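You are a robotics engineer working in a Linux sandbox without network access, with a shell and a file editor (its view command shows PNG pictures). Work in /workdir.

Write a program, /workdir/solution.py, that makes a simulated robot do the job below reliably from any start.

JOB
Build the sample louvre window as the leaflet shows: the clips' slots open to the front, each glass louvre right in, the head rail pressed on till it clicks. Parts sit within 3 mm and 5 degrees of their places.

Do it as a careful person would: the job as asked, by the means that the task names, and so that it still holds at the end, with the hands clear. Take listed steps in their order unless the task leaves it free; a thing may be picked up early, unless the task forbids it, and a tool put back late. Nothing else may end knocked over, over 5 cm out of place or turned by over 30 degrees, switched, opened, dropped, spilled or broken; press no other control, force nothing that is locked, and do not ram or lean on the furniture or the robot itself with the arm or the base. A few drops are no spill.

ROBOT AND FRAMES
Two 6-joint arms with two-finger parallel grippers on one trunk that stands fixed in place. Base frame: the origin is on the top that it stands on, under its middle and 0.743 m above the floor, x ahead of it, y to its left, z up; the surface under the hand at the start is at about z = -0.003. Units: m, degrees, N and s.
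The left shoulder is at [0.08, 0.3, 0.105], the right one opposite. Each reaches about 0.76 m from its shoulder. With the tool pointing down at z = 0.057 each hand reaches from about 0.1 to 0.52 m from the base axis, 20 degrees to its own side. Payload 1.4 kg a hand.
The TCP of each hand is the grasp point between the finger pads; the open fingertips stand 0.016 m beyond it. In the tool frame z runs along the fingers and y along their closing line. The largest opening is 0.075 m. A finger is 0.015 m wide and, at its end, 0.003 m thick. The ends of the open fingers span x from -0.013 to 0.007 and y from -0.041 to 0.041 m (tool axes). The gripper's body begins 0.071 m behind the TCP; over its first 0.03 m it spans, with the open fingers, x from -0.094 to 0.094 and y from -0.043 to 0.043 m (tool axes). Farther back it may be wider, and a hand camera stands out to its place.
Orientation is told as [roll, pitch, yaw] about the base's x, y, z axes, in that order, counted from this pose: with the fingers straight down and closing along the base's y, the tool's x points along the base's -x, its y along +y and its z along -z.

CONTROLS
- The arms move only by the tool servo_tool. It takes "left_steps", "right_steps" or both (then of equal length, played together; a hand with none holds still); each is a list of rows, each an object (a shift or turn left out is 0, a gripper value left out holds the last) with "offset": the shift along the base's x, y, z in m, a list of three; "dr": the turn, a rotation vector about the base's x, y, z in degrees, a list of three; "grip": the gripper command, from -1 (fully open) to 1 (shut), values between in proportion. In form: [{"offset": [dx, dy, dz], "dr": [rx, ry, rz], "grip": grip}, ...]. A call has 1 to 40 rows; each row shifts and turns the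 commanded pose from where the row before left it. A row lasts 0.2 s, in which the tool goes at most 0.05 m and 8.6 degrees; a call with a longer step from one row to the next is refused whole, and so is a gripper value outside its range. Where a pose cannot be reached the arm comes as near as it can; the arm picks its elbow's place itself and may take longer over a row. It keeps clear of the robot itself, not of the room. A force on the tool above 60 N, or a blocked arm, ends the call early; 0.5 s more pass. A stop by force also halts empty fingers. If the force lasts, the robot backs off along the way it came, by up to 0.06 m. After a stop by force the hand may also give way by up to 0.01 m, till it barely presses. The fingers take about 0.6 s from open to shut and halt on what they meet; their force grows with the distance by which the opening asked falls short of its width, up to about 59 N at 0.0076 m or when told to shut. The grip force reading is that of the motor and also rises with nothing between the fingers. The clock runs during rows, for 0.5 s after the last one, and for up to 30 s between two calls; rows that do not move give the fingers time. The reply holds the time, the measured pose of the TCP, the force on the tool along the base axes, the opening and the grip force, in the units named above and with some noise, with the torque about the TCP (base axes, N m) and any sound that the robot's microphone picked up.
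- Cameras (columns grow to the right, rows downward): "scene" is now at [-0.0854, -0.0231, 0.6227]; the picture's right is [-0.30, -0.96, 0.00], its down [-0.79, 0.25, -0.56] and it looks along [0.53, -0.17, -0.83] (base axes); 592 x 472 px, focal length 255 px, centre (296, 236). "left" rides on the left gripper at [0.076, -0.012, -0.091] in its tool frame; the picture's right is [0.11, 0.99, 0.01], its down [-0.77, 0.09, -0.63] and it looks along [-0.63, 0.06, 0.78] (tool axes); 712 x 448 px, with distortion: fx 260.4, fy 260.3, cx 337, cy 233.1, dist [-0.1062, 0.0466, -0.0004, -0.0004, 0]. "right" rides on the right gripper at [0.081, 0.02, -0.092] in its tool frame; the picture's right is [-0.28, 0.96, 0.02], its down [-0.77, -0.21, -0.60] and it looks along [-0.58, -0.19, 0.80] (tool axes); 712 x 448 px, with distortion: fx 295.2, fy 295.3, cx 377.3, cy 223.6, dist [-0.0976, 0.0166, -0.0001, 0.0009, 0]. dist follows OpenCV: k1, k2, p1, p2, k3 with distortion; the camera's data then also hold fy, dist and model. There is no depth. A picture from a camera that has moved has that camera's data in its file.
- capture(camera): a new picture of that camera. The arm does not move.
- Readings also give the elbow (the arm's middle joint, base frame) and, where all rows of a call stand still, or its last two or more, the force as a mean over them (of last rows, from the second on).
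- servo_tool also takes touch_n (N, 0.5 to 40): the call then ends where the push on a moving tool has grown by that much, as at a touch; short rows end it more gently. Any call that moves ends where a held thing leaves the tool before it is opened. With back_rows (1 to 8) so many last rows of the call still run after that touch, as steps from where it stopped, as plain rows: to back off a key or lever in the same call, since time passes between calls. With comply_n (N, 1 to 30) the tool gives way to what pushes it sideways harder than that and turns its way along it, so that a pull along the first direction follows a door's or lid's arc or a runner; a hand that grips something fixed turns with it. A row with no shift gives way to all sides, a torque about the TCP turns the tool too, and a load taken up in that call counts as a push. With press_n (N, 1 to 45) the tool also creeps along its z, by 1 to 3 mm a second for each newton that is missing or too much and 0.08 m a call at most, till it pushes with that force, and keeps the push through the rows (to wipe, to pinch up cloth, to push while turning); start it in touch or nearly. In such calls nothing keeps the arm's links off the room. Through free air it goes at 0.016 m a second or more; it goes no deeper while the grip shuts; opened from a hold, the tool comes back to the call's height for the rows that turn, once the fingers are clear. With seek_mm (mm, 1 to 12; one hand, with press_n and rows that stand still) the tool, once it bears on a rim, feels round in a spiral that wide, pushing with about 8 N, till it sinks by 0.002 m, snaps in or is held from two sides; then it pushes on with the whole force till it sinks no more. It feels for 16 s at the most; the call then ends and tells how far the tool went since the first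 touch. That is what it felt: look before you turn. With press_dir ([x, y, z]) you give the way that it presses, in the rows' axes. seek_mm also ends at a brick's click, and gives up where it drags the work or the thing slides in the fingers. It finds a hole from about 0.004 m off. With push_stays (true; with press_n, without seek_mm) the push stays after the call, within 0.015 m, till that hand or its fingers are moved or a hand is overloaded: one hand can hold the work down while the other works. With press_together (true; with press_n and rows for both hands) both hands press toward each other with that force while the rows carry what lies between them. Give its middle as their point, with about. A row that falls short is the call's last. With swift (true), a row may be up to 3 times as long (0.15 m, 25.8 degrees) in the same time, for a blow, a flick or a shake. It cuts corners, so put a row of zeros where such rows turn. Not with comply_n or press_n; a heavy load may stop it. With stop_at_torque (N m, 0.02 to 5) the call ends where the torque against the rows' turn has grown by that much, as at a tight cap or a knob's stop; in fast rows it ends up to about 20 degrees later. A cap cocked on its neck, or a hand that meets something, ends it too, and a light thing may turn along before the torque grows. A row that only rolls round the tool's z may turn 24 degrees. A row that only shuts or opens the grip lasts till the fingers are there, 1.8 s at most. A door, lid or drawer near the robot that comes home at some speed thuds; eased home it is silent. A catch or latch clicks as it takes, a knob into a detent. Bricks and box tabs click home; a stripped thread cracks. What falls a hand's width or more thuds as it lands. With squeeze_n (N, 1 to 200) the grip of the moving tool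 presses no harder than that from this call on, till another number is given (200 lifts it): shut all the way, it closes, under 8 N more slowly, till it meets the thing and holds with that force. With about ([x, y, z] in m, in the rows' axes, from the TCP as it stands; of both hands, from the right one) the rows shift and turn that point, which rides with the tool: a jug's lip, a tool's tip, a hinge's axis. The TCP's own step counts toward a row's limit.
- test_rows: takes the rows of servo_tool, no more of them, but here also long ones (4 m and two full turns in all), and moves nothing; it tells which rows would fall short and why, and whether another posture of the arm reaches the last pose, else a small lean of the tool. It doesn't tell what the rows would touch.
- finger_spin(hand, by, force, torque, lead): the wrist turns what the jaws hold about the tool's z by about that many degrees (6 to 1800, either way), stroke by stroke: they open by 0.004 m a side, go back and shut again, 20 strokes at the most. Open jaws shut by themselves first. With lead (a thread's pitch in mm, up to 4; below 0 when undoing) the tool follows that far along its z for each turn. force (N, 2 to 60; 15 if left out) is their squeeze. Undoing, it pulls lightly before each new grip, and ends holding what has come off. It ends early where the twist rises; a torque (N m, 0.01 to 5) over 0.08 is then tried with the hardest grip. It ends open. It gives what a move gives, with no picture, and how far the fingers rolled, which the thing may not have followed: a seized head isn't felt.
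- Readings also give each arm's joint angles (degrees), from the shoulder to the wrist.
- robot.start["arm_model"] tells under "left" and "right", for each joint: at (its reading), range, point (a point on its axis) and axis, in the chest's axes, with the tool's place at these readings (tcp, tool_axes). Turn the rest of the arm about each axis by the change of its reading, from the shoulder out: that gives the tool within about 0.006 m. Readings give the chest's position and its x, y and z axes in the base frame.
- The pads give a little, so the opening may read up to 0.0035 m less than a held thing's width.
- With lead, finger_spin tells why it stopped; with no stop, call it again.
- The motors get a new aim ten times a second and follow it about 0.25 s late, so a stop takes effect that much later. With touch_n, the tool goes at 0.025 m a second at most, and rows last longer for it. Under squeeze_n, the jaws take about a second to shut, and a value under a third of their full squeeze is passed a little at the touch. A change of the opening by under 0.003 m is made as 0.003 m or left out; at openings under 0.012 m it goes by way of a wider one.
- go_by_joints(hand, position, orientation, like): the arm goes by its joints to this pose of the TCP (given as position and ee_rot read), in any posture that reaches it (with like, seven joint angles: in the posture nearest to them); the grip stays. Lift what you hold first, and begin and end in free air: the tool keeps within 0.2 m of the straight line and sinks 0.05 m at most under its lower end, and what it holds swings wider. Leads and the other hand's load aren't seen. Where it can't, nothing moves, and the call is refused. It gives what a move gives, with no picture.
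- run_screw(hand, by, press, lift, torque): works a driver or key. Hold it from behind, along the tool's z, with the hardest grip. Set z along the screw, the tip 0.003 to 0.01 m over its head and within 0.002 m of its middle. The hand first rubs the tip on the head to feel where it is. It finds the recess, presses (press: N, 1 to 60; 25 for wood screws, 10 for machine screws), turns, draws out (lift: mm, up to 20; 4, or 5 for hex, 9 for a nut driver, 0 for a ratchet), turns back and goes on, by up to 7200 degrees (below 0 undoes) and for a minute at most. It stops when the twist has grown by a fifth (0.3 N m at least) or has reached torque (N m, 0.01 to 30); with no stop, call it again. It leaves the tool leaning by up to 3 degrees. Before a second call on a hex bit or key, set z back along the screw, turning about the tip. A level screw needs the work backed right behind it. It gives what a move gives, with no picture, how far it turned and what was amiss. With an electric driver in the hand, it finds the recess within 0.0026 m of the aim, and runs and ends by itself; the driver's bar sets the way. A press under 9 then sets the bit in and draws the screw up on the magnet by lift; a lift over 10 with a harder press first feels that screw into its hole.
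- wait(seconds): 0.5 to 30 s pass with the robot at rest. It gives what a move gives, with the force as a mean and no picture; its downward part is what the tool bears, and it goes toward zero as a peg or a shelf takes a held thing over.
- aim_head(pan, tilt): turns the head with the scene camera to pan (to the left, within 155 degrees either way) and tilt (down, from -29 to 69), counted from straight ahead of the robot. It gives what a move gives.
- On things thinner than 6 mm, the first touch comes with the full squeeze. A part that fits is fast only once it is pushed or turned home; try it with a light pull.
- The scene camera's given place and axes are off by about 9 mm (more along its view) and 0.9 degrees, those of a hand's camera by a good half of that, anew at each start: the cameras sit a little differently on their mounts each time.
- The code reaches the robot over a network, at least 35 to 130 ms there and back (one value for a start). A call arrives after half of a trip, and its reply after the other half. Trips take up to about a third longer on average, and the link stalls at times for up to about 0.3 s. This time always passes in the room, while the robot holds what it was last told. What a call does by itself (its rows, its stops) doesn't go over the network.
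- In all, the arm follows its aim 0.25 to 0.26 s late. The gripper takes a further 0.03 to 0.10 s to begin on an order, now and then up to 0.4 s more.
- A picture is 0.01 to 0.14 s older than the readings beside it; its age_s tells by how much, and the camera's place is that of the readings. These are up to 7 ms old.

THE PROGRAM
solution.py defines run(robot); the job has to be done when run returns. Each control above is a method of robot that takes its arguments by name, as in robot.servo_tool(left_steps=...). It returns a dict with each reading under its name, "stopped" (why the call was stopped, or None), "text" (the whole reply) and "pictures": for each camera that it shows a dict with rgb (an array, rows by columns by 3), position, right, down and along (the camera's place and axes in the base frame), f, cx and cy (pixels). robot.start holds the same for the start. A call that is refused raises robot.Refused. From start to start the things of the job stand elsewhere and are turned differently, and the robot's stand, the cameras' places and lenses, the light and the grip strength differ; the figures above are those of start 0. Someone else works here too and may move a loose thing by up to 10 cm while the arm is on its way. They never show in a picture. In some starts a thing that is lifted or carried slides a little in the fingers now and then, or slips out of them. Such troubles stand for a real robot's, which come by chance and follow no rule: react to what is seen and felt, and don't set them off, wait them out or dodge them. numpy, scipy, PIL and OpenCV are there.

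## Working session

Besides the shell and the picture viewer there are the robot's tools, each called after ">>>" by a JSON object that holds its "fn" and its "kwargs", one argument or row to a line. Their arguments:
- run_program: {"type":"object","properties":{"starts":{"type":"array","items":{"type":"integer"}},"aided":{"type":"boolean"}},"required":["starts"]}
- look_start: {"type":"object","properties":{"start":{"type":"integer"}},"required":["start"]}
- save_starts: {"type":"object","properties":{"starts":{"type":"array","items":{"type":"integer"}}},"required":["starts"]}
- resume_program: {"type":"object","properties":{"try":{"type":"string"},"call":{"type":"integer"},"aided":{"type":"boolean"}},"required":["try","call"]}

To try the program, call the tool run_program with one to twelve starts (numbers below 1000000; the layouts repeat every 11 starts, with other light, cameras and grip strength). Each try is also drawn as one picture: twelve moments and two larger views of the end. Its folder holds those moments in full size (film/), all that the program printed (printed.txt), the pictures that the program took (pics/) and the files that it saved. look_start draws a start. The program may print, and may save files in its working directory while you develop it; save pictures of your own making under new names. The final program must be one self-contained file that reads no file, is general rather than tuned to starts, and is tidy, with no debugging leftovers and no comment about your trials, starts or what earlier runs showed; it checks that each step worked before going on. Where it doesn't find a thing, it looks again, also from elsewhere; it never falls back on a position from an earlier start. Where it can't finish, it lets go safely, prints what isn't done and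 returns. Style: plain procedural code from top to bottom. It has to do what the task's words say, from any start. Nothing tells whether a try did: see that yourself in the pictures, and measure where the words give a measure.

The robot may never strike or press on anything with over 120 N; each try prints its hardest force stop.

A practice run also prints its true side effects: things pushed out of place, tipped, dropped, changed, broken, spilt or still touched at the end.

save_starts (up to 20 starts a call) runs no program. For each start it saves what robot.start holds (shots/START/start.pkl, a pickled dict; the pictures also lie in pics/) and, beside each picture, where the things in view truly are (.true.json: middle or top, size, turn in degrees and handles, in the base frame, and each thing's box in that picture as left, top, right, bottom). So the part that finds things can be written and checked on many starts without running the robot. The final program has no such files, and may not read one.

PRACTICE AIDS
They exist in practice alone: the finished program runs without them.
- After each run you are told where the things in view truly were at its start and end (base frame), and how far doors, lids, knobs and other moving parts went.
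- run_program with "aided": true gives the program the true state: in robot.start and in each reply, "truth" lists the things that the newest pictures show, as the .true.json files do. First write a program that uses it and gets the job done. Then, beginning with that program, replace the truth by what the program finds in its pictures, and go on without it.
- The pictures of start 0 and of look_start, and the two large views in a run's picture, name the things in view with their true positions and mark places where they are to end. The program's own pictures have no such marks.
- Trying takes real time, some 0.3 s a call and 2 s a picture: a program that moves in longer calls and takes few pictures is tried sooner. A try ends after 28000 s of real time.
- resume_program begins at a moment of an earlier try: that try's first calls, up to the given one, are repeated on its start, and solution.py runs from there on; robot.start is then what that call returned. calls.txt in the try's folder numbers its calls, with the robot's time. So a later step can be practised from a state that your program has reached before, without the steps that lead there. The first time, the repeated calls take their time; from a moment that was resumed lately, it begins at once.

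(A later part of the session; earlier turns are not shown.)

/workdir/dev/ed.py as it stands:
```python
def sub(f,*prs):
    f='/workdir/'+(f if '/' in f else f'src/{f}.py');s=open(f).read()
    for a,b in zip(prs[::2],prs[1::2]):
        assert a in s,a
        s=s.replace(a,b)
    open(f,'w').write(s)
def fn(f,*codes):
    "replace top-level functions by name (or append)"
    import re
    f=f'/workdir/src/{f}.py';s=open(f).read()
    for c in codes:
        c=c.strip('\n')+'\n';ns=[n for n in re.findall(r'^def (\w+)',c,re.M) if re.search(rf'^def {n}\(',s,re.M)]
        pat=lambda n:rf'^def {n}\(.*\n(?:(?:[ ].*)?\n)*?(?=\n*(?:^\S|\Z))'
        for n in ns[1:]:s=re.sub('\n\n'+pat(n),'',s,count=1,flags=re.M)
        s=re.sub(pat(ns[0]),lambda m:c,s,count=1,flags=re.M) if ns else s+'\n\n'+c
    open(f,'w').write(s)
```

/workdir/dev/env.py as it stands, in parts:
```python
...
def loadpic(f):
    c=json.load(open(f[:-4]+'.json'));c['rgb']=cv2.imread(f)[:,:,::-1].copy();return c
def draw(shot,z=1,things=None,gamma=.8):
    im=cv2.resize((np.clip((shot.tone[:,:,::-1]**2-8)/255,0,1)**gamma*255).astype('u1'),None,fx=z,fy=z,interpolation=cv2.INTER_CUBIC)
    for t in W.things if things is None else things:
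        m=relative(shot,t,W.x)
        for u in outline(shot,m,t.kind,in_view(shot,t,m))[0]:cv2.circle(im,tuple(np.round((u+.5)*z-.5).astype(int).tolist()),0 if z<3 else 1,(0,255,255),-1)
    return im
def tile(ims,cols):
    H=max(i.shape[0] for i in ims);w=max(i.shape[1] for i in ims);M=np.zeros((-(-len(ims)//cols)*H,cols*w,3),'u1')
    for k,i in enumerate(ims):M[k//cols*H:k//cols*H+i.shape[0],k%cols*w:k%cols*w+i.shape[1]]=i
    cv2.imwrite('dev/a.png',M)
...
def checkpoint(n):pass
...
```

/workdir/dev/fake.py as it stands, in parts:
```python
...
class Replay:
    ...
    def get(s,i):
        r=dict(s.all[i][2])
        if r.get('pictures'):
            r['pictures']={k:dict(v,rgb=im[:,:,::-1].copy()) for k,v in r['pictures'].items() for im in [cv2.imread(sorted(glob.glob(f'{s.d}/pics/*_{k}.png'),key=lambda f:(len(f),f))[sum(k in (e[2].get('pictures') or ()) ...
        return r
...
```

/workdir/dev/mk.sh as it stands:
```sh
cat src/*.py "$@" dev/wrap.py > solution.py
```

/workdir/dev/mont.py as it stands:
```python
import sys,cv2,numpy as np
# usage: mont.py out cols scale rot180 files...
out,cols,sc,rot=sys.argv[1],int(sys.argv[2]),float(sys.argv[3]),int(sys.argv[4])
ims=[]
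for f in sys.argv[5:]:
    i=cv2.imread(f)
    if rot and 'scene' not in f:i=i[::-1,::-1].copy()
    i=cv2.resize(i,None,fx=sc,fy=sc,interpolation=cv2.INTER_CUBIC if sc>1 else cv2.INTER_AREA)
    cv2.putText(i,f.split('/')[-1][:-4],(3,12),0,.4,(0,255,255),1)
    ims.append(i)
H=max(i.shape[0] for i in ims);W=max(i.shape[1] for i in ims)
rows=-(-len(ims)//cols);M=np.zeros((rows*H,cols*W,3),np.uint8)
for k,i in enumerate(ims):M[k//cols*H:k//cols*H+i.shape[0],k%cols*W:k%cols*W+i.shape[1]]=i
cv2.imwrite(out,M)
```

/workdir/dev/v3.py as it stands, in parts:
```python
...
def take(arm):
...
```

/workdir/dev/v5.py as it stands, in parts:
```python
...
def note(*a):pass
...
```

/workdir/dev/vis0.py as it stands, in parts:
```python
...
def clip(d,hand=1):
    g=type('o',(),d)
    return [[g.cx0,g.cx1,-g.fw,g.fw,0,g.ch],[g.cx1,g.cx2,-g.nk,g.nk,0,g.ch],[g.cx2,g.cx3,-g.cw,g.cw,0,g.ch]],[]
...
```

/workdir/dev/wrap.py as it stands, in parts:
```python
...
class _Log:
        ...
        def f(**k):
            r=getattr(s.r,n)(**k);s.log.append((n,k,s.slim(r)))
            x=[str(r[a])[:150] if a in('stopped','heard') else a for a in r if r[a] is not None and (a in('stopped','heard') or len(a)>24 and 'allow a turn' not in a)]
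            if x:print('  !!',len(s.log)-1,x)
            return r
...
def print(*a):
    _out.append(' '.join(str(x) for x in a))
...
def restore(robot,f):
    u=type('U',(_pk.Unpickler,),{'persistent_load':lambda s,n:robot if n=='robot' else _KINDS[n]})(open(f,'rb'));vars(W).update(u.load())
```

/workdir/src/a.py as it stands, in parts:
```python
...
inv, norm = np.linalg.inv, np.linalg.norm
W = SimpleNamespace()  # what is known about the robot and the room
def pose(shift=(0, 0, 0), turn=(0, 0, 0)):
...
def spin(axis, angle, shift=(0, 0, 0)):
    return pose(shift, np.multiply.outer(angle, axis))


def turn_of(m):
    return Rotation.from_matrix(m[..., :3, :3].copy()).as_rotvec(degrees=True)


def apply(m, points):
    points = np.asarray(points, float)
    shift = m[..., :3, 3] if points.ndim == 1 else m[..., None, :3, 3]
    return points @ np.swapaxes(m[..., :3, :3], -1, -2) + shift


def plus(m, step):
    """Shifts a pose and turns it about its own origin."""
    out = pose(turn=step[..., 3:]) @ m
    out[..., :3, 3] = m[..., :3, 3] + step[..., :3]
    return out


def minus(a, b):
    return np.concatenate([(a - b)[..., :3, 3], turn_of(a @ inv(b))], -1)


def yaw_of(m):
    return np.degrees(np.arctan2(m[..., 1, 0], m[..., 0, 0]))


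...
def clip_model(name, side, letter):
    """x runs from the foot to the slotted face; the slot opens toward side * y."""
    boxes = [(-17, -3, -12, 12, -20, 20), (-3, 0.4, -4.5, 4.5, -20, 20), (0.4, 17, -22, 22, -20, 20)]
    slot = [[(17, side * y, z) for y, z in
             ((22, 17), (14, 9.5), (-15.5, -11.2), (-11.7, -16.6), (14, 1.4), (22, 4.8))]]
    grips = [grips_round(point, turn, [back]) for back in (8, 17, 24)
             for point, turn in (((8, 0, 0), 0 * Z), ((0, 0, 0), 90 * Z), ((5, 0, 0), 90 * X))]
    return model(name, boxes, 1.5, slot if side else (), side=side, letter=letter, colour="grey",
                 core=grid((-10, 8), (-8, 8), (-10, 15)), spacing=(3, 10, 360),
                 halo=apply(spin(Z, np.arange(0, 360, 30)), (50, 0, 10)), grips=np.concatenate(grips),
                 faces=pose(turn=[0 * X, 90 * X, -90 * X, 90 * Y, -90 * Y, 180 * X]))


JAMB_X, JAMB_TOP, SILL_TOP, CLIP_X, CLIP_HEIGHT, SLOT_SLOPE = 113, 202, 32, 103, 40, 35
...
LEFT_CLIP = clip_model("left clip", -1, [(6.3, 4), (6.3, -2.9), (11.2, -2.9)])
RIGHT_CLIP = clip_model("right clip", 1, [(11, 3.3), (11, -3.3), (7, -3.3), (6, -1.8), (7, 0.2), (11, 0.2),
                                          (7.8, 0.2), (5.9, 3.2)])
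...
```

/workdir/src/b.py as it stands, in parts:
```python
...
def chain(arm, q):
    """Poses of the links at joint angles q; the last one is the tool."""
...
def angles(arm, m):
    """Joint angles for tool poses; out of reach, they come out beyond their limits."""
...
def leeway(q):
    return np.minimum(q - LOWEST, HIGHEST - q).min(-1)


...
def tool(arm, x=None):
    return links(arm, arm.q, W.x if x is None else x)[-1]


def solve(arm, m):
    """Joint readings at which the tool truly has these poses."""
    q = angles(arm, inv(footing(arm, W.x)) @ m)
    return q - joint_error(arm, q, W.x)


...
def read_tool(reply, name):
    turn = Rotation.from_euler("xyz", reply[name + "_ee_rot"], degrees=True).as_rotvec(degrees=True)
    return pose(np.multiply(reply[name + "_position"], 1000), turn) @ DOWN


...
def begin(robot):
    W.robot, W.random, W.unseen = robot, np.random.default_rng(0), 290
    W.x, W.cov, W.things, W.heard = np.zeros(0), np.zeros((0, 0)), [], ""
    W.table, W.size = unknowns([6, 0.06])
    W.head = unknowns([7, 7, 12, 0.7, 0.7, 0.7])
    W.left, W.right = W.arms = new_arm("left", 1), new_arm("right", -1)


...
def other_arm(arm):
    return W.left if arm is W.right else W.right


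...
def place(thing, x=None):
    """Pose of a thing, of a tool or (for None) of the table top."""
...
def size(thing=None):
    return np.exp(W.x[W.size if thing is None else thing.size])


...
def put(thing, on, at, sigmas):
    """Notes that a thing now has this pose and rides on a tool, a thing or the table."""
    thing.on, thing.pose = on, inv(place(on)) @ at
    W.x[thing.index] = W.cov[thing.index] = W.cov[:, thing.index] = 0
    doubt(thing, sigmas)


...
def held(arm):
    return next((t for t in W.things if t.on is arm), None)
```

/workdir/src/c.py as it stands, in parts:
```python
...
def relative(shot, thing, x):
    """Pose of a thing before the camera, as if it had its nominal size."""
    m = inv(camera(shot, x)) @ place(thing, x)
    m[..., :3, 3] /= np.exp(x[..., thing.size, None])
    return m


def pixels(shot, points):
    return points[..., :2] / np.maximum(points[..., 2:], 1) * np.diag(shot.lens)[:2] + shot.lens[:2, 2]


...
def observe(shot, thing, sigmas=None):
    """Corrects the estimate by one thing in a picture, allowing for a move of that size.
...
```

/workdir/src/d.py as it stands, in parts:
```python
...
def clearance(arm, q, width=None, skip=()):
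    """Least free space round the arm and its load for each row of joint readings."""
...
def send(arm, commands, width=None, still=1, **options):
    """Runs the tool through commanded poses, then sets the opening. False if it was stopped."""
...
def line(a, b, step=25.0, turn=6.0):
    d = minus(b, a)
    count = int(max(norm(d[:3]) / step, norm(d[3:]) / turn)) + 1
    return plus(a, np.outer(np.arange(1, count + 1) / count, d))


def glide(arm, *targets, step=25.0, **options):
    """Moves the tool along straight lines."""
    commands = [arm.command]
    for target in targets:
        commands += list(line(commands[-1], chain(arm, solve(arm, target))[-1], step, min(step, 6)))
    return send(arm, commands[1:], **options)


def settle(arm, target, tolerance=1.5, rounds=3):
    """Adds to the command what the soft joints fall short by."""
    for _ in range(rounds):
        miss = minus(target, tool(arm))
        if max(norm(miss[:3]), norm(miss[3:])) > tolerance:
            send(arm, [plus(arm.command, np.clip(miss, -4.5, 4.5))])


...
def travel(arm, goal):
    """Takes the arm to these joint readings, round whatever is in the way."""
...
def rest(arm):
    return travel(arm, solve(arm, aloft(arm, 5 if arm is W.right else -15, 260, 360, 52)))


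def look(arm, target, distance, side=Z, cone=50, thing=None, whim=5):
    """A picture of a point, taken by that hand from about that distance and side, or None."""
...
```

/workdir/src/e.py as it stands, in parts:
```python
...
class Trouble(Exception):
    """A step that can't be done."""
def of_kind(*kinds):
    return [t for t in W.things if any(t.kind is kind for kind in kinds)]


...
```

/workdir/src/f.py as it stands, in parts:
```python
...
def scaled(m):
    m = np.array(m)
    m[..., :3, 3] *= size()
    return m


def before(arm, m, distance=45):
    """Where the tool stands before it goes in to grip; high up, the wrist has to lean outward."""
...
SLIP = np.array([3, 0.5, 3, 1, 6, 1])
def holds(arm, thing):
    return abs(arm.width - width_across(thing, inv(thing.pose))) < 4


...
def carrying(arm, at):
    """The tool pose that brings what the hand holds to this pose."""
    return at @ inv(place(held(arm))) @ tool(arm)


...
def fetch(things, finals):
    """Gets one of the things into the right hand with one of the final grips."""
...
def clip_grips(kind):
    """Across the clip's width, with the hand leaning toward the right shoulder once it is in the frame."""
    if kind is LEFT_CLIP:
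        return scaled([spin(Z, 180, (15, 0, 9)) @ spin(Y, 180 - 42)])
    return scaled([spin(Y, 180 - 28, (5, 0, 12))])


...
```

View /workdir/dev/a.png

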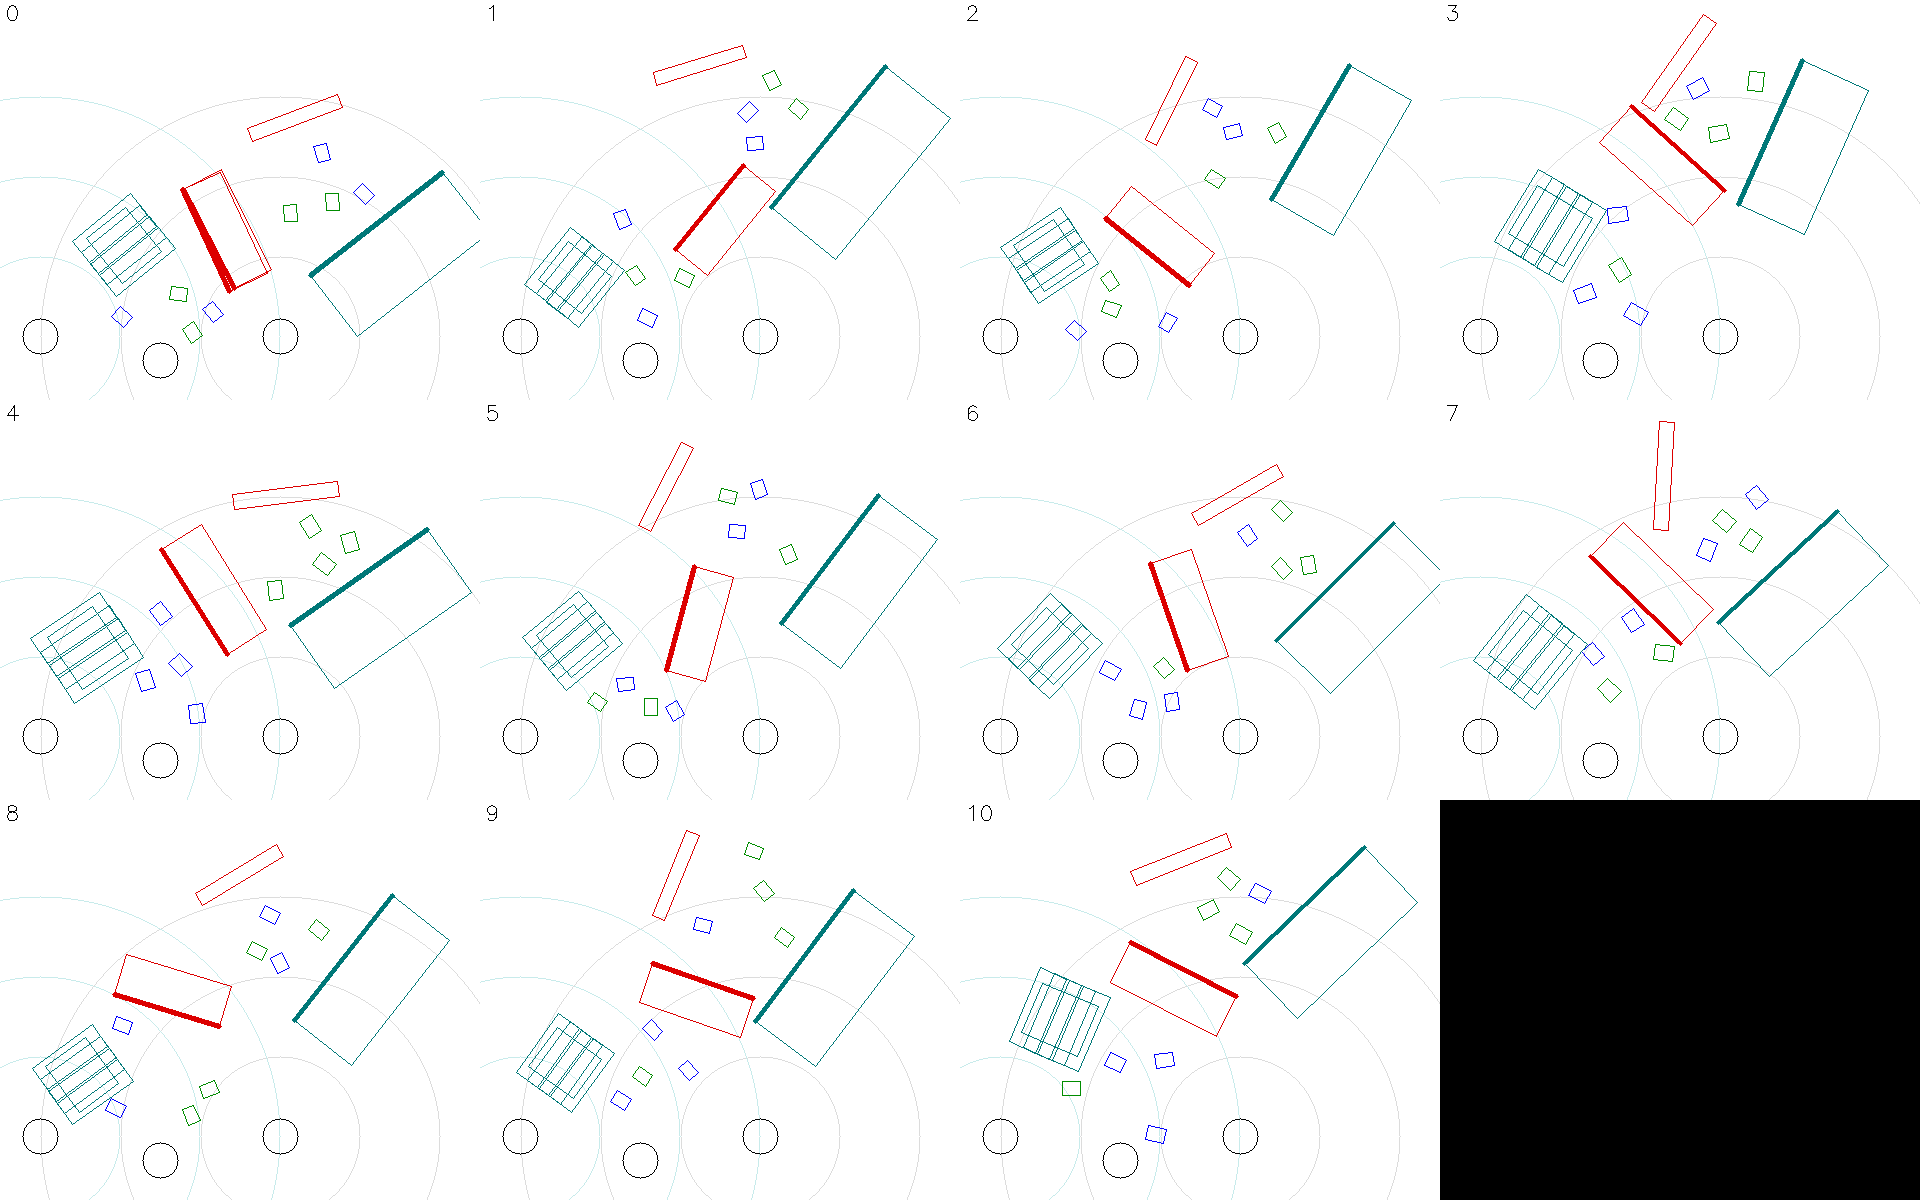

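```bash
cd /workdir && tail -8 runs/013_start22/calls.txt | cut -c1-150; cat > dev/k4.py <<'E'
exec(open('dev/env.py').read())
import matplotlib
E
python dev/k4.py; cat > dev/k4.py <<'E'
exec(open('dev/env.py').read())
for d in sys.argv[1:]:
    R=Replay(d);begin(R)
    for arm in W.arms:
        cmd=arm.command;rows=[];fl=np.zeros(6);q0=angles(arm,cmd)
        for n,k,r in R.all[1:]:
            if n=='servo_tool' and arm.name+'_steps' in k:
                mv=0
                for w in k[arm.name+'_steps']:
                    cmd=plus(cmd,np.r_[np.array(w.get('offset',[0,0,0.]))*1e3,w.get('dr',[0,0,0.])])
                    q=angles(arm,cmd);fl=np.clip(fl+(q-q0)/.3,-1,1);mv+=abs(q-q0).sum();q0=q
                e=q-angles(arm,read_tool(r,arm.name))
                if mv>.01:rows.append(e*np.sign(fl))
        rows=np.array(rows);print(d,arm.name,'mean',rows.mean(0),'sd',rows.std(0))
        if d==sys.argv[1] and arm is W.right:print(rows)
E
python dev/k4.py 013_start22 013_start32 011_start26 011_start29
```

```text
59 155.6 s servo_tool
60 155.7 s capture
61 158.0 s servo_tool
62 159.0 s servo_tool
63 160.0 s servo_tool
64 161.5 s servo_tool
65 163.1 s servo_tool
66 163.2 s capture
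013_start22 left mean [0.1  0.26 0.36 0.21 0.18 0.29] sd [0.1  0.27 0.5  0.47 0.2  0.19]
013_start22 right mean [0.12 0.2  0.24 0.36 0.17 0.24] sd [0.36 0.31 0.38 0.49 0.34 0.31]
[[-0.15  0.69 -0.53  0.81 -0.14  0.05]
 [-0.11 -0.1  -0.26  0.16 -0.11  0.06]
 [-0.22 -0.37 -0.56  0.36 -0.2   0.12]
 [ 0.34  0.17  0.43  0.11  0.48  0.44]
 [-0.04 -0.01  0.01  0.55  0.18  0.44]
 [-1.11  0.32  0.61 -0.01 -0.42  1.06]
 [-0.07  0.81  0.76  0.52  0.05  0.42]
 [ 0.05  0.12  0.26  0.1   0.08 -0.33]
 [ 0.8   0.21 -0.24 -0.41  0.81 -0.11]
 [-0.    0.24  0.09  0.17 -0.13  0.08]
 [ 0.04  0.3   0.07  0.11  0.06  0.17]
 [ 0.54  0.26  0.65  2.33 -0.35 -0.2 ]
 [ 0.07  0.34 -0.09  0.62 -0.06 -0.1 ]
 [ 0.38 -0.03  0.11  0.12  0.23  0.43]
 [-0.08  0.47 -0.03  0.3   0.03 -0.05]
 [ 0.15  0.27  0.17  0.13  0.    0.21]
 [ 0.16  0.14  0.22  0.21  0.2  -0.02]
 [ 0.09  0.57  0.27  0.69  0.41  0.22]
 [ 0.25  0.6   0.26  0.51  0.55  0.54]
 [ 0.07 -0.08  0.41 -0.12 -0.02  0.17]
 [ 0.43 -0.2   0.49  0.61  0.47  0.69]
 [ 0.17  0.57  0.49  0.65  0.31  0.17]
 [ 0.62  0.18  0.79  0.43  0.87  0.6 ]
 [ 0.49  0.09  0.89  0.01  0.73  0.64]
 [ 0.23 -0.46  0.66 -0.01  0.28  0.42]]
013_start32 left mean [0.03 0.28 0.27 0.33 0.2  0.49] sd [0.27 0.29 0.49 1.07 0.27 0.97]
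013_start32 right mean [0.14 0.26 0.02 0.18 0.16 0.41] sd [0.36 0.37 0.6  0.6  0.31 0.8 ]
011_start26 left mean [0.2  0.22 0.22 0.1  0.3  0.31] sd [0.16 0.3  0.36 0.32 0.22 0.22]
011_start26 right mean [0.   0.14 0.1  0.25 0.13 0.34] sd [0.21 0.25 0.53 0.32 0.25 0.31]
011_start29 left mean [0.17 0.2  0.1  0.11 0.18 0.26] sd [0.21 0.23 0.33 0.23 0.22 0.23]
011_start29 right mean [0.21 0.21 0.09 0.12 0.22 0.12] sd [0.23 0.25 0.41 0.34 0.31 0.14]Traceback (most recent call last):
  File "/workdir/dev/k4.py", line 2, in <module>
    import matplotlib
ModuleNotFoundError: No module named 'matplotlib'
```

```bash
cd /workdir && cat > src/g.py <<'E'


# ------------------------------------------------------------------ clips


def clip_at(kind, height):
    """Pose in the frame of a clip whose underside is at that nominal height."""
    return scaled(spin(Z, 0 if kind is LEFT_CLIP else 180, (kind.side * CLIP_X, 0, height + CLIP_HEIGHT / 2)))


def entering(kind, lean, gap, height):
    """A clip that leans so that one corner of its foot is lowest, so far off the channel's corner."""
    side = -kind.side
    corner = np.array([-17, 12 * side, -20]) * size()
    return (place(W.frame) @ clip_at(kind, JAMB_TOP)
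            @ pose(corner + (gap, -side * gap, height), lean * np.array([-8 * side, -12, 0])) @ pose(-corner))
E
cat > dev/t5.py <<'E'

def show(tag,clip,cams):
    for a in cams:
        shot=take(a);observe(shot,W.frame,np.array([2,2,.3,.6,.1,.6]));observe(shot,clip,SLIP)
        m=inv(place(W.frame)@clip_at(clip.kind,JAMB_TOP))@place(clip);c=np.array([-17,-12*clip.kind.side,-20])*size()
        note(tag,a.name,'corner',apply(m,c)-c,'turn',turn_of(m),'frame',place(W.frame)[:3,3],yaw_of(place(W.frame)).round(2),'lag',minus(W.right.command,chain(W.right,W.right.q)[-1])[:3])
def run(robot):
    restore(robot,'/workdir/runs/013_start22/ck_clip.pkl')
    arm=W.right;clip=held(arm);kind=clip.kind
    to=lambda *a:carrying(arm,entering(kind,*a))
    note(travel(arm,solve(arm,to(1,2.5,30))),solve(arm,to(1,2.5,30)))
    show('hover',clip,[arm])
    top=entering(kind,0,0,0)[:3,3]-20*Z
    look(W.left,top,170,place(W.frame)[:3,:3]@(-.3,-1,.7),30,W.frame)
    glide(arm,to(1,2.5,6),step=8);settle(arm,to(1,2.5,6),.7,1)
    show('near',clip,[arm,W.left])
    settle(arm,to(1,2.5,5),.7,2)
    def by(*way):
        off=minus(arm.command,tool(arm));cs=[arm.command]
        for w in way:cs+=list(line(cs[-1],plus(to(*w),off),2,2))
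        send(arm,cs[1:],still=2)
    by((1,2.5,-4));show('dip',clip,[arm,W.left])
    by((1,-2,-3));show('slide',clip,[arm,W.left])
    by((0,-2,-4));show('straight',clip,[arm,W.left])
    by((0,0,-15));show('down',clip,[arm,W.left])
    checkpoint('in')
E
sh dev/mk.sh dev/t5.py
```

```text
(no output)
```

>>> {"fn": "resume_program", "kwargs": {
  "try": "013_start22",
  "call": 66,
  "aided": true
}}

```text
start 22: the program ran to its end; ended at 194 s after 22 calls; force stops 0; side effects: lv left1 is still touched; picture: runs/014_start22/film.png
truly, at the start (base frame, m): louvre frame middle [0.321, -0.163, 0.094], turned -155.0 degrees; left blade clip middle [0.518, -0.406, 0.016], turned -76.0 degrees; right blade clip middle [0.069, -0.081, 0.016], turned 124.0 degrees; glass louvre middle [0.33, 0.125, 0.038], turned 129.0 degrees; left blade clip middle [0.12, -0.133, 0.016], turned 130.0 degrees; right blade clip middle [0.395, -0.431, 0.016], turned -87.0 degrees; glass louvre middle [0.301, 0.102, 0.038], turned 129.0 degrees; left blade clip middle [0.107, 0.095, 0.016], turned -42.0 degrees; right blade clip middle [0.165, -0.047, 0.016], turned -6.0 degrees; glass louvre middle [0.273, 0.079, 0.038], turned 129.0 degrees; left blade clip middle [0.415, -0.51, 0.016], turned 135.0 degrees; right blade clip middle [0.367, -0.327, 0.016], turned 93.0 degrees; glass louvre middle [0.245, 0.056, 0.038], turned 129.0 degrees; head rail middle [0.605, -0.337, 0.009], turned 111.0 degrees; blade stand middle [0.287, 0.09, 0.009], turned 129.0 degrees; leaflet middle [0.264, -0.601, 0.129], turned 128.0 degrees
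truly, at the end (base frame, m): louvre frame middle [0.362, -0.171, 0.094], turned -157.0 degrees; left blade clip middle [0.518, -0.406, 0.016], turned -76.0 degrees; right blade clip middle [0.069, -0.081, 0.016], turned 124.0 degrees; glass louvre middle [0.33, 0.125, 0.038], turned 129.0 degrees; left blade clip middle [0.454, -0.133, 0.196], turned -157.0 degrees; right blade clip middle [0.395, -0.431, 0.016], turned -87.0 degrees; glass louvre middle [0.301, 0.102, 0.038], turned 129.0 degrees; left blade clip middle [0.107, 0.095, 0.016], turned -42.0 degrees; right blade clip middle [0.165, -0.047, 0.016], turned -6.0 degrees; glass louvre middle [0.273, 0.079, 0.038], turned 129.0 degrees; left blade clip middle [0.415, -0.51, 0.016], turned 135.0 degrees; right blade clip middle [0.367, -0.327, 0.016], turned 93.0 degrees; glass louvre middle [0.245, 0.056, 0.038], turned 129.0 degrees; head rail middle [0.605, -0.337, 0.009], turned 111.0 degrees; blade stand middle [0.287, 0.09, 0.009], turned 129.0 degrees
```

```bash
cd /workdir && cat runs/014_start22/out.txt; ls runs/014_start22/pics/*.png; tail -3 runs/014_start22/calls.txt
```

```text
  @1 True [18.51 17.76 57.37 72.4  79.05 -1.58]
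   #2 r frame80 m0.71 n238 s2
   #2 r left cl116 m0.76 n173 s0
  @2 hover right corner [ 5.88  0.25 31.62] turn [ -7.83 -11.95  -1.02] frame [ 364.28 -168.79   -2.18] -156.93 lag [ 1.01  1.94 -0.99]
   #7 r frame80 m0.66 n268 s4
   #7 r left cl116 m0.80 n179 s0
  @7 near right corner [ 3.14 -2.76  6.02] turn [ -7.9  -11.67   0.18] frame [ 365.   -168.86   -2.28] -156.97 lag [1.88 1.64 1.39]
   #8 l frame80 m0.73 n732 s1
   #8 l left cl116 m0.75 n203 s144
  @8 near left corner [ 2.77 -2.23  7.45] turn [-7.59 -8.45 -0.02] frame [ 364.89 -168.44   -2.12] -157.02 lag [1.88 1.64 1.39]
   #12 r frame80 m0.66 n286 s2
   #12 r left cl116 m0.79 n175 s125
  @12 dip right corner [ 1.99 -3.9  -4.49] turn [ -8.4  -15.18   0.23] frame [ 365.01 -168.48   -2.08] -157.02 lag [ 0.59 -0.24 -0.82]
   #13 l frame80 m0.73 n702 s0
   #13 l left cl116 m0.78 n174 s126
  @13 dip left corner [ 0.43 -3.8  -3.16] turn [ -8.09 -11.67   0.7 ] frame [ 364.96 -168.46   -2.08] -157.02 lag [ 0.59 -0.24 -0.82]
   #15 r frame80 m0.67 n273 s17
   #15 r left cl116 m0.77 n203 s5
  @15 slide right corner [ 1.13 -0.53 -0.94] turn [ -8.39 -11.36  -0.79] frame [ 365.88 -169.56   -2.17] -156.09 lag [ 3.43 -0.84 -1.09]
   #16 l frame80 m0.74 n701 s8
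   #16 l left cl116 m0.71 n164 s4
  @16 slide left corner [ 0.29 -0.64 -1.91] turn [ -8.34 -11.61   0.02] frame [ 364.94 -168.93   -2.26] -156.92 lag [ 3.43 -0.84 -1.09]
   #18 r frame80 m0.57 n212 s4
   #18 r left cl116 m0.77 n181 s264
  @18 straight right corner [  2.05  -0.   -11.63] turn [-1.61 -4.73 -0.19] frame [ 365.45 -168.84   -2.36] -156.91 lag [ 5.23 -1.9   3.08]
   #19 l frame80 m0.75 n703 s1
   #19 l left cl116 m0.79 n171 s127
  @19 straight left corner [ 0.14  0.4  -8.65] turn [-1.36 -1.    0.22] frame [ 365.37 -168.77   -2.36] -156.95 lag [ 5.23 -1.9   3.08]
   #21 r frame80 m0.58 n215 s4
   #21 r left cl116 m0.77 n209 s8
  @21 down right corner [  1.14   0.08 -14.7 ] turn [-0.52  0.22  0.24] frame [ 365.49 -168.7    -2.41] -157.03 lag [ 4.66 -1.    1.77]
   #22 l frame80 m0.74 n719 s1
   #22 l left cl116 m0.76 n157 s7
  @22 down left corner [  0.16   0.54 -13.65] turn [-0.46  0.37  0.15] frame [ 365.37 -168.63   -2.41] -157.05 lag [ 4.66 -1.    1.77]
  @22 CHECKPOINT in
cpu 5 real 57 calls 23
runs/014_start22/pics/085_right.png
runs/014_start22/pics/088_right.png
runs/014_start22/pics/090_left.png
runs/014_start22/pics/093_right.png
runs/014_start22/pics/094_left.png
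runs/014_start22/pics/099_right.png
runs/014_start22/pics/100_left.png
runs/014_start22/pics/102_right.png
runs/014_start22/pics/103_left.png
runs/014_start22/pics/105_right.png
runs/014_start22/pics/106_left.png
runs/014_start22/pics/109_right.png
runs/014_start22/pics/110_left.png
86 192.9 s servo_tool
87 193.0 s capture
88 193.5 s capture
```

```bash
cd /workdir && python dev/mont.py dev/a.png 2 1 1 runs/014_start22/pics/{093_right,094_left,109_right,110_left}.png
```

```text
(no output)
```

View /workdir/dev/a.png

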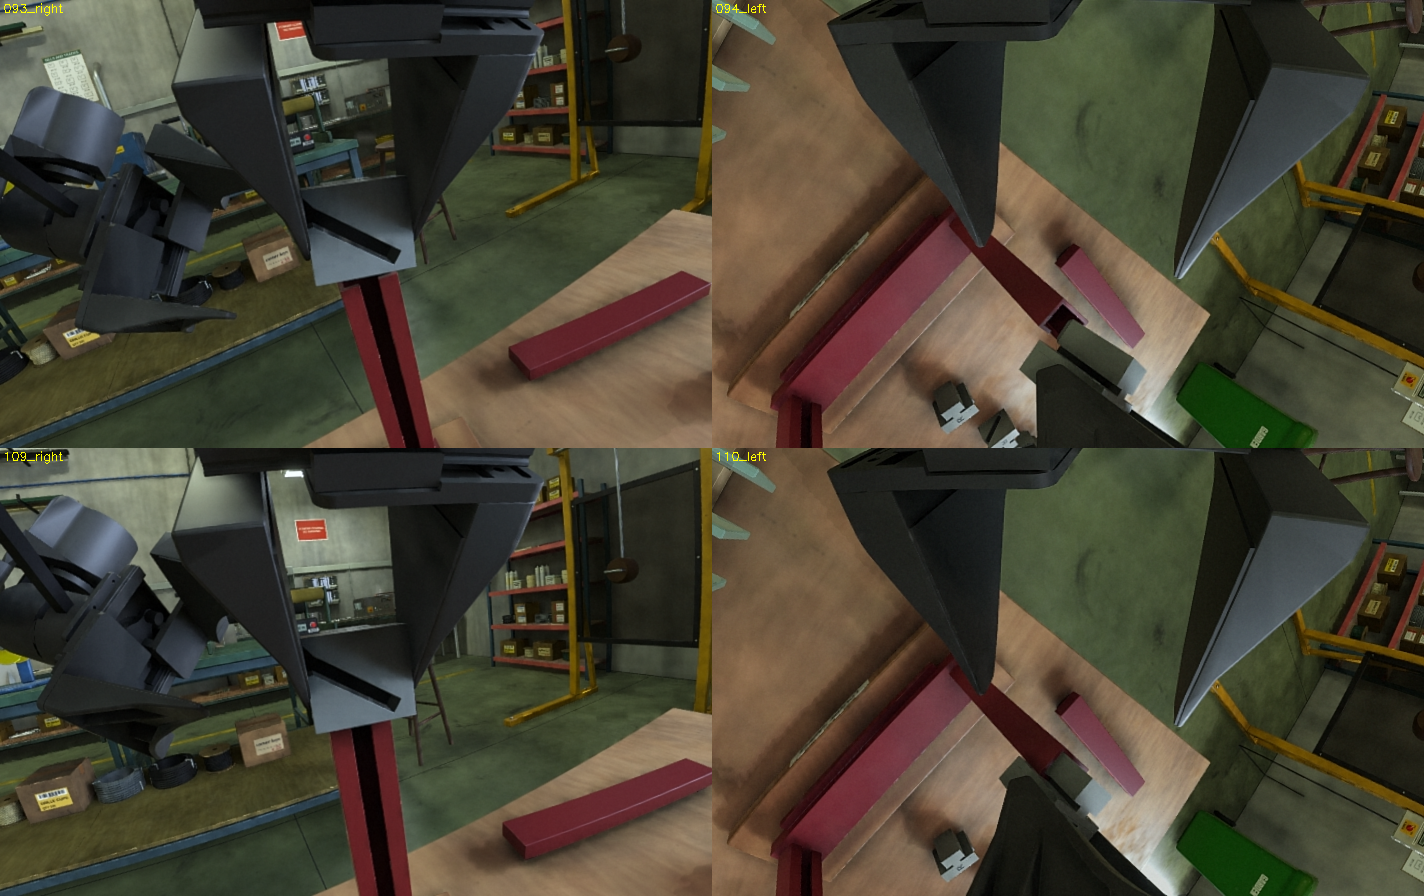

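```bash
cd /workdir && cat >> dev/env.py <<'E'
class Pic:
    fake=1;log=[0]
    def capture(s,camera):return {'pictures':{camera:loadpic(s.f)}}
def pic(f):
    W.robot.f=glob.glob(f)[0];n=W.robot.f[:-4].split('_')[-1];return take(getattr(W,n,None))
def crop(shot,thing,z,r,things=None,at=None):
    u=((pixels(shot,apply(relative(shot,thing,W.x),thing.kind.middle if at is None else at))+.5)*z).astype(int)
    return cv2.getRectSubPix(draw(shot,z,things,.6),(2*r,2*r),(int(u[0]),int(u[1])))
E
cat > dev/v6.py <<'E'
exec(open('dev/env.py').read())
restore(Pic(),'runs/014_start22/ck_in.pkl');c=held(W.right)
a=pic('runs/014_start22/pics/109_right.png');b=pic('runs/014_start22/pics/110_left.png');print(size())
tile([crop(a,c,6,420),crop(b,c,6,420)],2)
E
python dev/v6.py
cat > dev/t6.py <<'E'

def run(robot):
    restore(robot,'/workdir/runs/014_start22/ck_in.pkl')
    arm=W.right;clip=held(arm);kind=clip.kind
    rest(W.left)
    hs=JAMB_TOP-np.arange(20,130,10)
    ps=np.array([carrying(arm,place(W.frame)@clip_at(kind,h)) for h in hs]);q=solve(arm,ps)
    note(clearance(arm,q,60,[clip]),leeway(q))
    glide(arm,ps[4],step=6)
    take(arm)
    send(arm,[],60,still=3)
    take(arm)
    glide(arm,before(arm,tool(arm)))
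    take(arm)
E
sh dev/mk.sh dev/t6.py
```

```text
0.9608837718103328
```

View /workdir/dev/a.png

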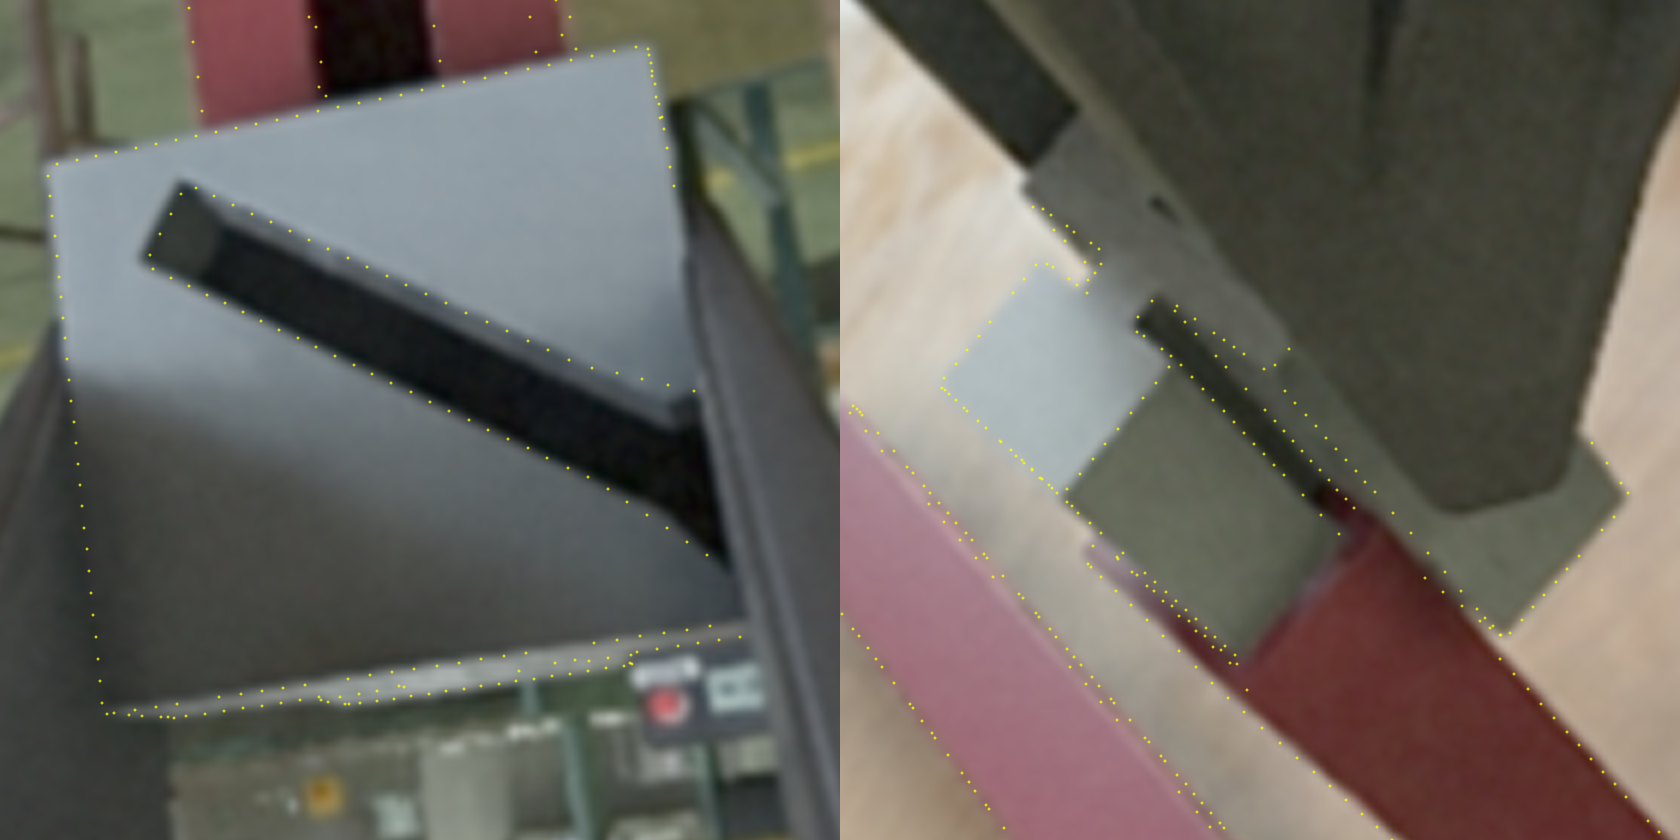

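>>> {"fn": "resume_program", "kwargs": {
  "try": "014_start22",
  "call": 88,
  "aided": true
}}

```text
start 22: the program ran to its end; ended at 204 s after 7 calls; force stops 0; side effects: none; picture: runs/015_start22/film.png
truly, at the start (base frame, m): louvre frame middle [0.321, -0.163, 0.094], turned -155.0 degrees; left blade clip middle [0.518, -0.406, 0.016], turned -76.0 degrees; right blade clip middle [0.069, -0.081, 0.016], turned 124.0 degrees; glass louvre middle [0.33, 0.125, 0.038], turned 129.0 degrees; left blade clip middle [0.12, -0.133, 0.016], turned 130.0 degrees; right blade clip middle [0.395, -0.431, 0.016], turned -87.0 degrees; glass louvre middle [0.301, 0.102, 0.038], turned 129.0 degrees; left blade clip middle [0.107, 0.095, 0.016], turned -42.0 degrees; right blade clip middle [0.165, -0.047, 0.016], turned -6.0 degrees; glass louvre middle [0.273, 0.079, 0.038], turned 129.0 degrees; left blade clip middle [0.415, -0.51, 0.016], turned 135.0 degrees; right blade clip middle [0.367, -0.327, 0.016], turned 93.0 degrees; glass louvre middle [0.245, 0.056, 0.038], turned 129.0 degrees; head rail middle [0.605, -0.337, 0.009], turned 111.0 degrees; blade stand middle [0.287, 0.09, 0.009], turned 129.0 degrees; leaflet middle [0.264, -0.601, 0.129], turned 128.0 degrees
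truly, at the end (base frame, m): louvre frame middle [0.362, -0.171, 0.094], turned -157.0 degrees; left blade clip middle [0.518, -0.406, 0.016], turned -76.0 degrees; right blade clip middle [0.069, -0.081, 0.016], turned 124.0 degrees; glass louvre middle [0.33, 0.125, 0.038], turned 129.0 degrees; left blade clip middle [0.454, -0.133, 0.047], turned -157.0 degrees; right blade clip middle [0.395, -0.431, 0.016], turned -87.0 degrees; glass louvre middle [0.301, 0.102, 0.038], turned 129.0 degrees; left blade clip middle [0.107, 0.095, 0.016], turned -42.0 degrees; right blade clip middle [0.165, -0.047, 0.016], turned -6.0 degrees; glass louvre middle [0.273, 0.079, 0.038], turned 129.0 degrees; left blade clip middle [0.415, -0.51, 0.016], turned 135.0 degrees; right blade clip middle [0.367, -0.327, 0.016], turned 93.0 degrees; glass louvre middle [0.245, 0.056, 0.038], turned 129.0 degrees; head rail middle [0.605, -0.337, 0.009], turned 111.0 degrees; blade stand middle [0.287, 0.09, 0.009], turned 129.0 degrees
```

```bash
cd /workdir && cat runs/015_start22/out.txt; cat > dev/v6.py <<'E'
exec(open('dev/env.py').read())
restore(Pic(),'runs/014_start22/ck_in.pkl');c=held(W.right)
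a=pic('runs/014_start22/pics/109_right.png')
def rect(shot,thing,o,u,v,r,z):
    g=np.arange(-r,r,1/z);P=np.array(o)+g[None,:,None]*u-g[:,None,None]*v
    at=pixels(shot,apply(relative(shot,thing,W.x),P.reshape(-1,3))).reshape(len(g),len(g),2)
    im=cv2.remap((np.clip((shot.tone[:,:,::-1]**2-8)/255,0,1)**.55*255).astype('u1'),np.float32(at),None,cv2.INTER_CUBIC)
    for i in range(-r,r,5):
        cv2.putText(im,str(i),(int((i+r)*z),12),0,.4,(0,255,255));cv2.putText(im,str(-i),(0,int((i+r)*z)),0,.4,(0,255,255))
    for i in range(-r,r):
        for j in range(-r,r):cv2.circle(im,(int((i+r)*z),int((j+r)*z)),1 if i%5==0 and j%5==0 else 0,(0,255,255))
    return im
tile([rect(a,c,(17,0,0),-Y,Z,25,20)],1)
E
python dev/v6.py
```

```text
  @1 [15.73 15.73 15.73 15.73 15.56 15.53 14.99 14.89 14.89 10.41  6.31] [43.98 46.2  48.41 50.61 52.79 54.97 57.15 59.33 61.51 63.7  62.99]
  !! 4 ['thud']
cpu 1 real 17 calls 8
```

View /workdir/dev/a.png

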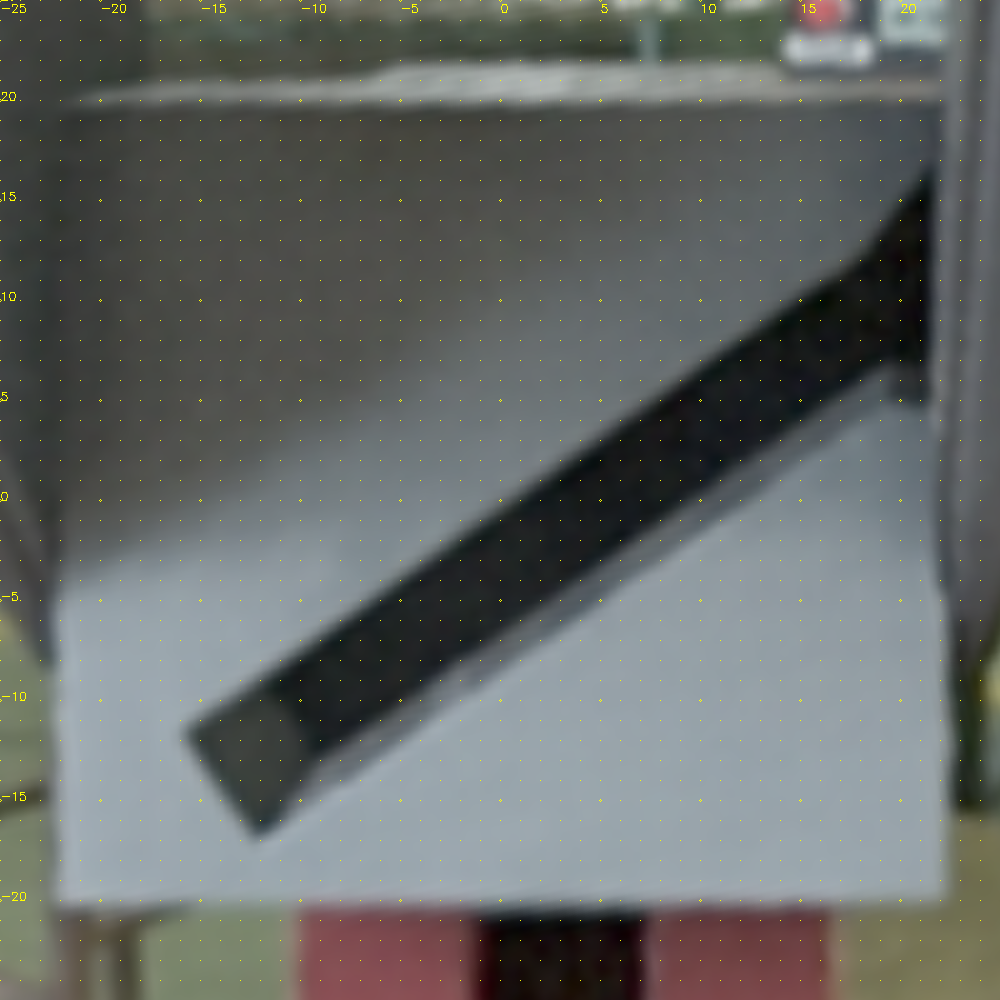

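```bash
cd /workdir && python - <<'E'
exec(open('dev/ed.py').read())
sub('a','((22, 17), (14, 9.5), (-15.5, -11.2), (-11.7, -16.6), (14, 1.4), (22, 4.8))','((22, 16.8), (18, 12.2), (-15.8, -11.6), (-12, -17.1), (19.3, 4.8), (22, 4.8))')
fn('d','''
def glide(arm, *targets, step=25.0, keep_lag=False, **options):
    """Moves the tool along straight lines; keep_lag goes on allowing for what it now trails by."""
    commands, lag = [arm.command], keep_lag * minus(arm.command, chain(arm, arm.q)[-1])
    for target in targets:
        commands += list(line(commands[-1], plus(chain(arm, solve(arm, target))[-1], lag), step, min(step, 6)))
    return send(arm, commands[1:], **options)
''')
E
cat > src/g.py <<'E'


# ------------------------------------------------------------------ building

NUDGE = np.array([3, 3, 0.3, 0.6, 0.1, 1])
SEATED = np.array([0.3, 0.3, 0.3, 0.5, 0.5, 0.7])


def spare(kind):
    return [t for t in of_kind(kind) if t.on is not W.frame]


def watch(arm, point, distance, side):
    """Takes that hand to where it sees a point of the frame from one of the frame's sides."""
    at = place(W.frame)
    return look(arm, apply(at, np.multiply(point, size())), distance, at[:3, :3] @ side, 35, W.frame)


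def measure(part):
    """Sees with both hands where the frame and the held part are. False if the part is gone."""
    arm, frame_seen, part_seen = part.on, [], []
    for each in (arm, other_arm(arm)):
        shot = take(each)
        frame_seen.append(observe(shot, W.frame, NUDGE))
        part_seen.append(observe(shot, part, SLIP))
    return holds(arm, part) and any(part_seen) and any(frame_seen)


def offset(part, at):
    """Shift and turn of a part against a pose in the frame, in that pose's axes."""
    return minus(inv(place(W.frame) @ at) @ place(part), np.eye(4))


def clip_at(kind, height):
    """Pose in the frame of a clip whose underside is at that nominal height."""
    return scaled(spin(Z, 0 if kind is LEFT_CLIP else 180, (kind.side * CLIP_X, 0, height + CLIP_HEIGHT / 2)))


def enter_channel(clip):
    """Dips a corner of the clip's foot into the channel, slides it to the walls and stands the clip up."""
    arm, side, mouth = W.right, -clip.kind.side, clip_at(clip.kind, JAMB_TOP)
    corner = np.array([-17, 12 * side, -20]) * size()

    def leaning(lean, gap, height):
        tilt = pose(corner + (gap, -side * gap, height), (-8 * side * lean, -12 * lean, 0)) @ pose(-corner)
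        return carrying(arm, place(W.frame) @ mouth @ tilt)

    if not travel(arm, solve(arm, leaning(1, 2.5, 28))):
        return False
    watch(W.left, (clip.kind.side * CLIP_X, 0, 170), 240, (0, -1, 0.5))
    for _ in range(4):
        if not measure(clip):
            return False
        glide(arm, leaning(1, 2.5, 7), step=6)
        if not measure(clip):
            return False
        settle(arm, leaning(1, 2.5, 5), 0.8)
        glide(arm, leaning(1, 2.5, -4), leaning(1, -2, -3), leaning(0, -2, -4), leaning(0, 0, -12),
              step=2, keep_lag=True, still=2)
        if not measure(clip):
            return False
        miss = offset(clip, mouth)
        note("entered", miss)  # dev
        if miss[2] < -6 and norm(miss[:2]) < 3.5:
            return True
        glide(arm, pose(Z * 12) @ tool(arm), leaning(1, 2.5, 20), step=4)
    return False


def fit_clip(kind, level):
    arm, height = W.right, SILL_TOP + level * CLIP_HEIGHT
    clip = fetch(spare(kind), clip_grips(kind))
    if not enter_channel(clip):
        raise Trouble("a clip doesn't go into its channel")
    way = carrying(arm, place(W.frame) @ [clip_at(kind, h) for h in range(JAMB_TOP - 24, height, -5)])
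    free = clearance(arm, solve(arm, way), 60, [clip])
    note("free", free)  # dev
    glide(arm, *way[:max(2, np.cumprod(free > 5).sum())], step=6, width=arm.width + 16, still=2)
    put(clip, W.frame, place(W.frame) @ clip_at(kind, height), SEATED)
    glide(arm, way[0], before(arm, pose(Z * 25) @ way[0], 30), step=15)
    shot = take(W.left)
    note("seated", observe(shot, W.frame, NUDGE), observe(shot, clip), offset(clip, clip_at(kind, height)))  # dev
    rest(W.left)


def louvre_at(level):
    end = (0, 13.9, SILL_TOP + level * CLIP_HEIGHT + 5.7)
    return scaled(spin(X, 90 - SLOT_SLOPE, end) @ pose(Z * 35))
E
cat > dev/t5.py <<'E'

def run(robot):
    restore(robot,'/workdir/runs/013_start22/ck_clip.pkl')
    global fetch
    f=fetch;fetch=lambda *a:held(W.right)
    fit_clip(LEFT_CLIP,0);checkpoint('L');fetch=f
    fit_clip(RIGHT_CLIP,0);checkpoint('R')
E
sh dev/mk.sh dev/t5.py
```

```text
(no output)
```

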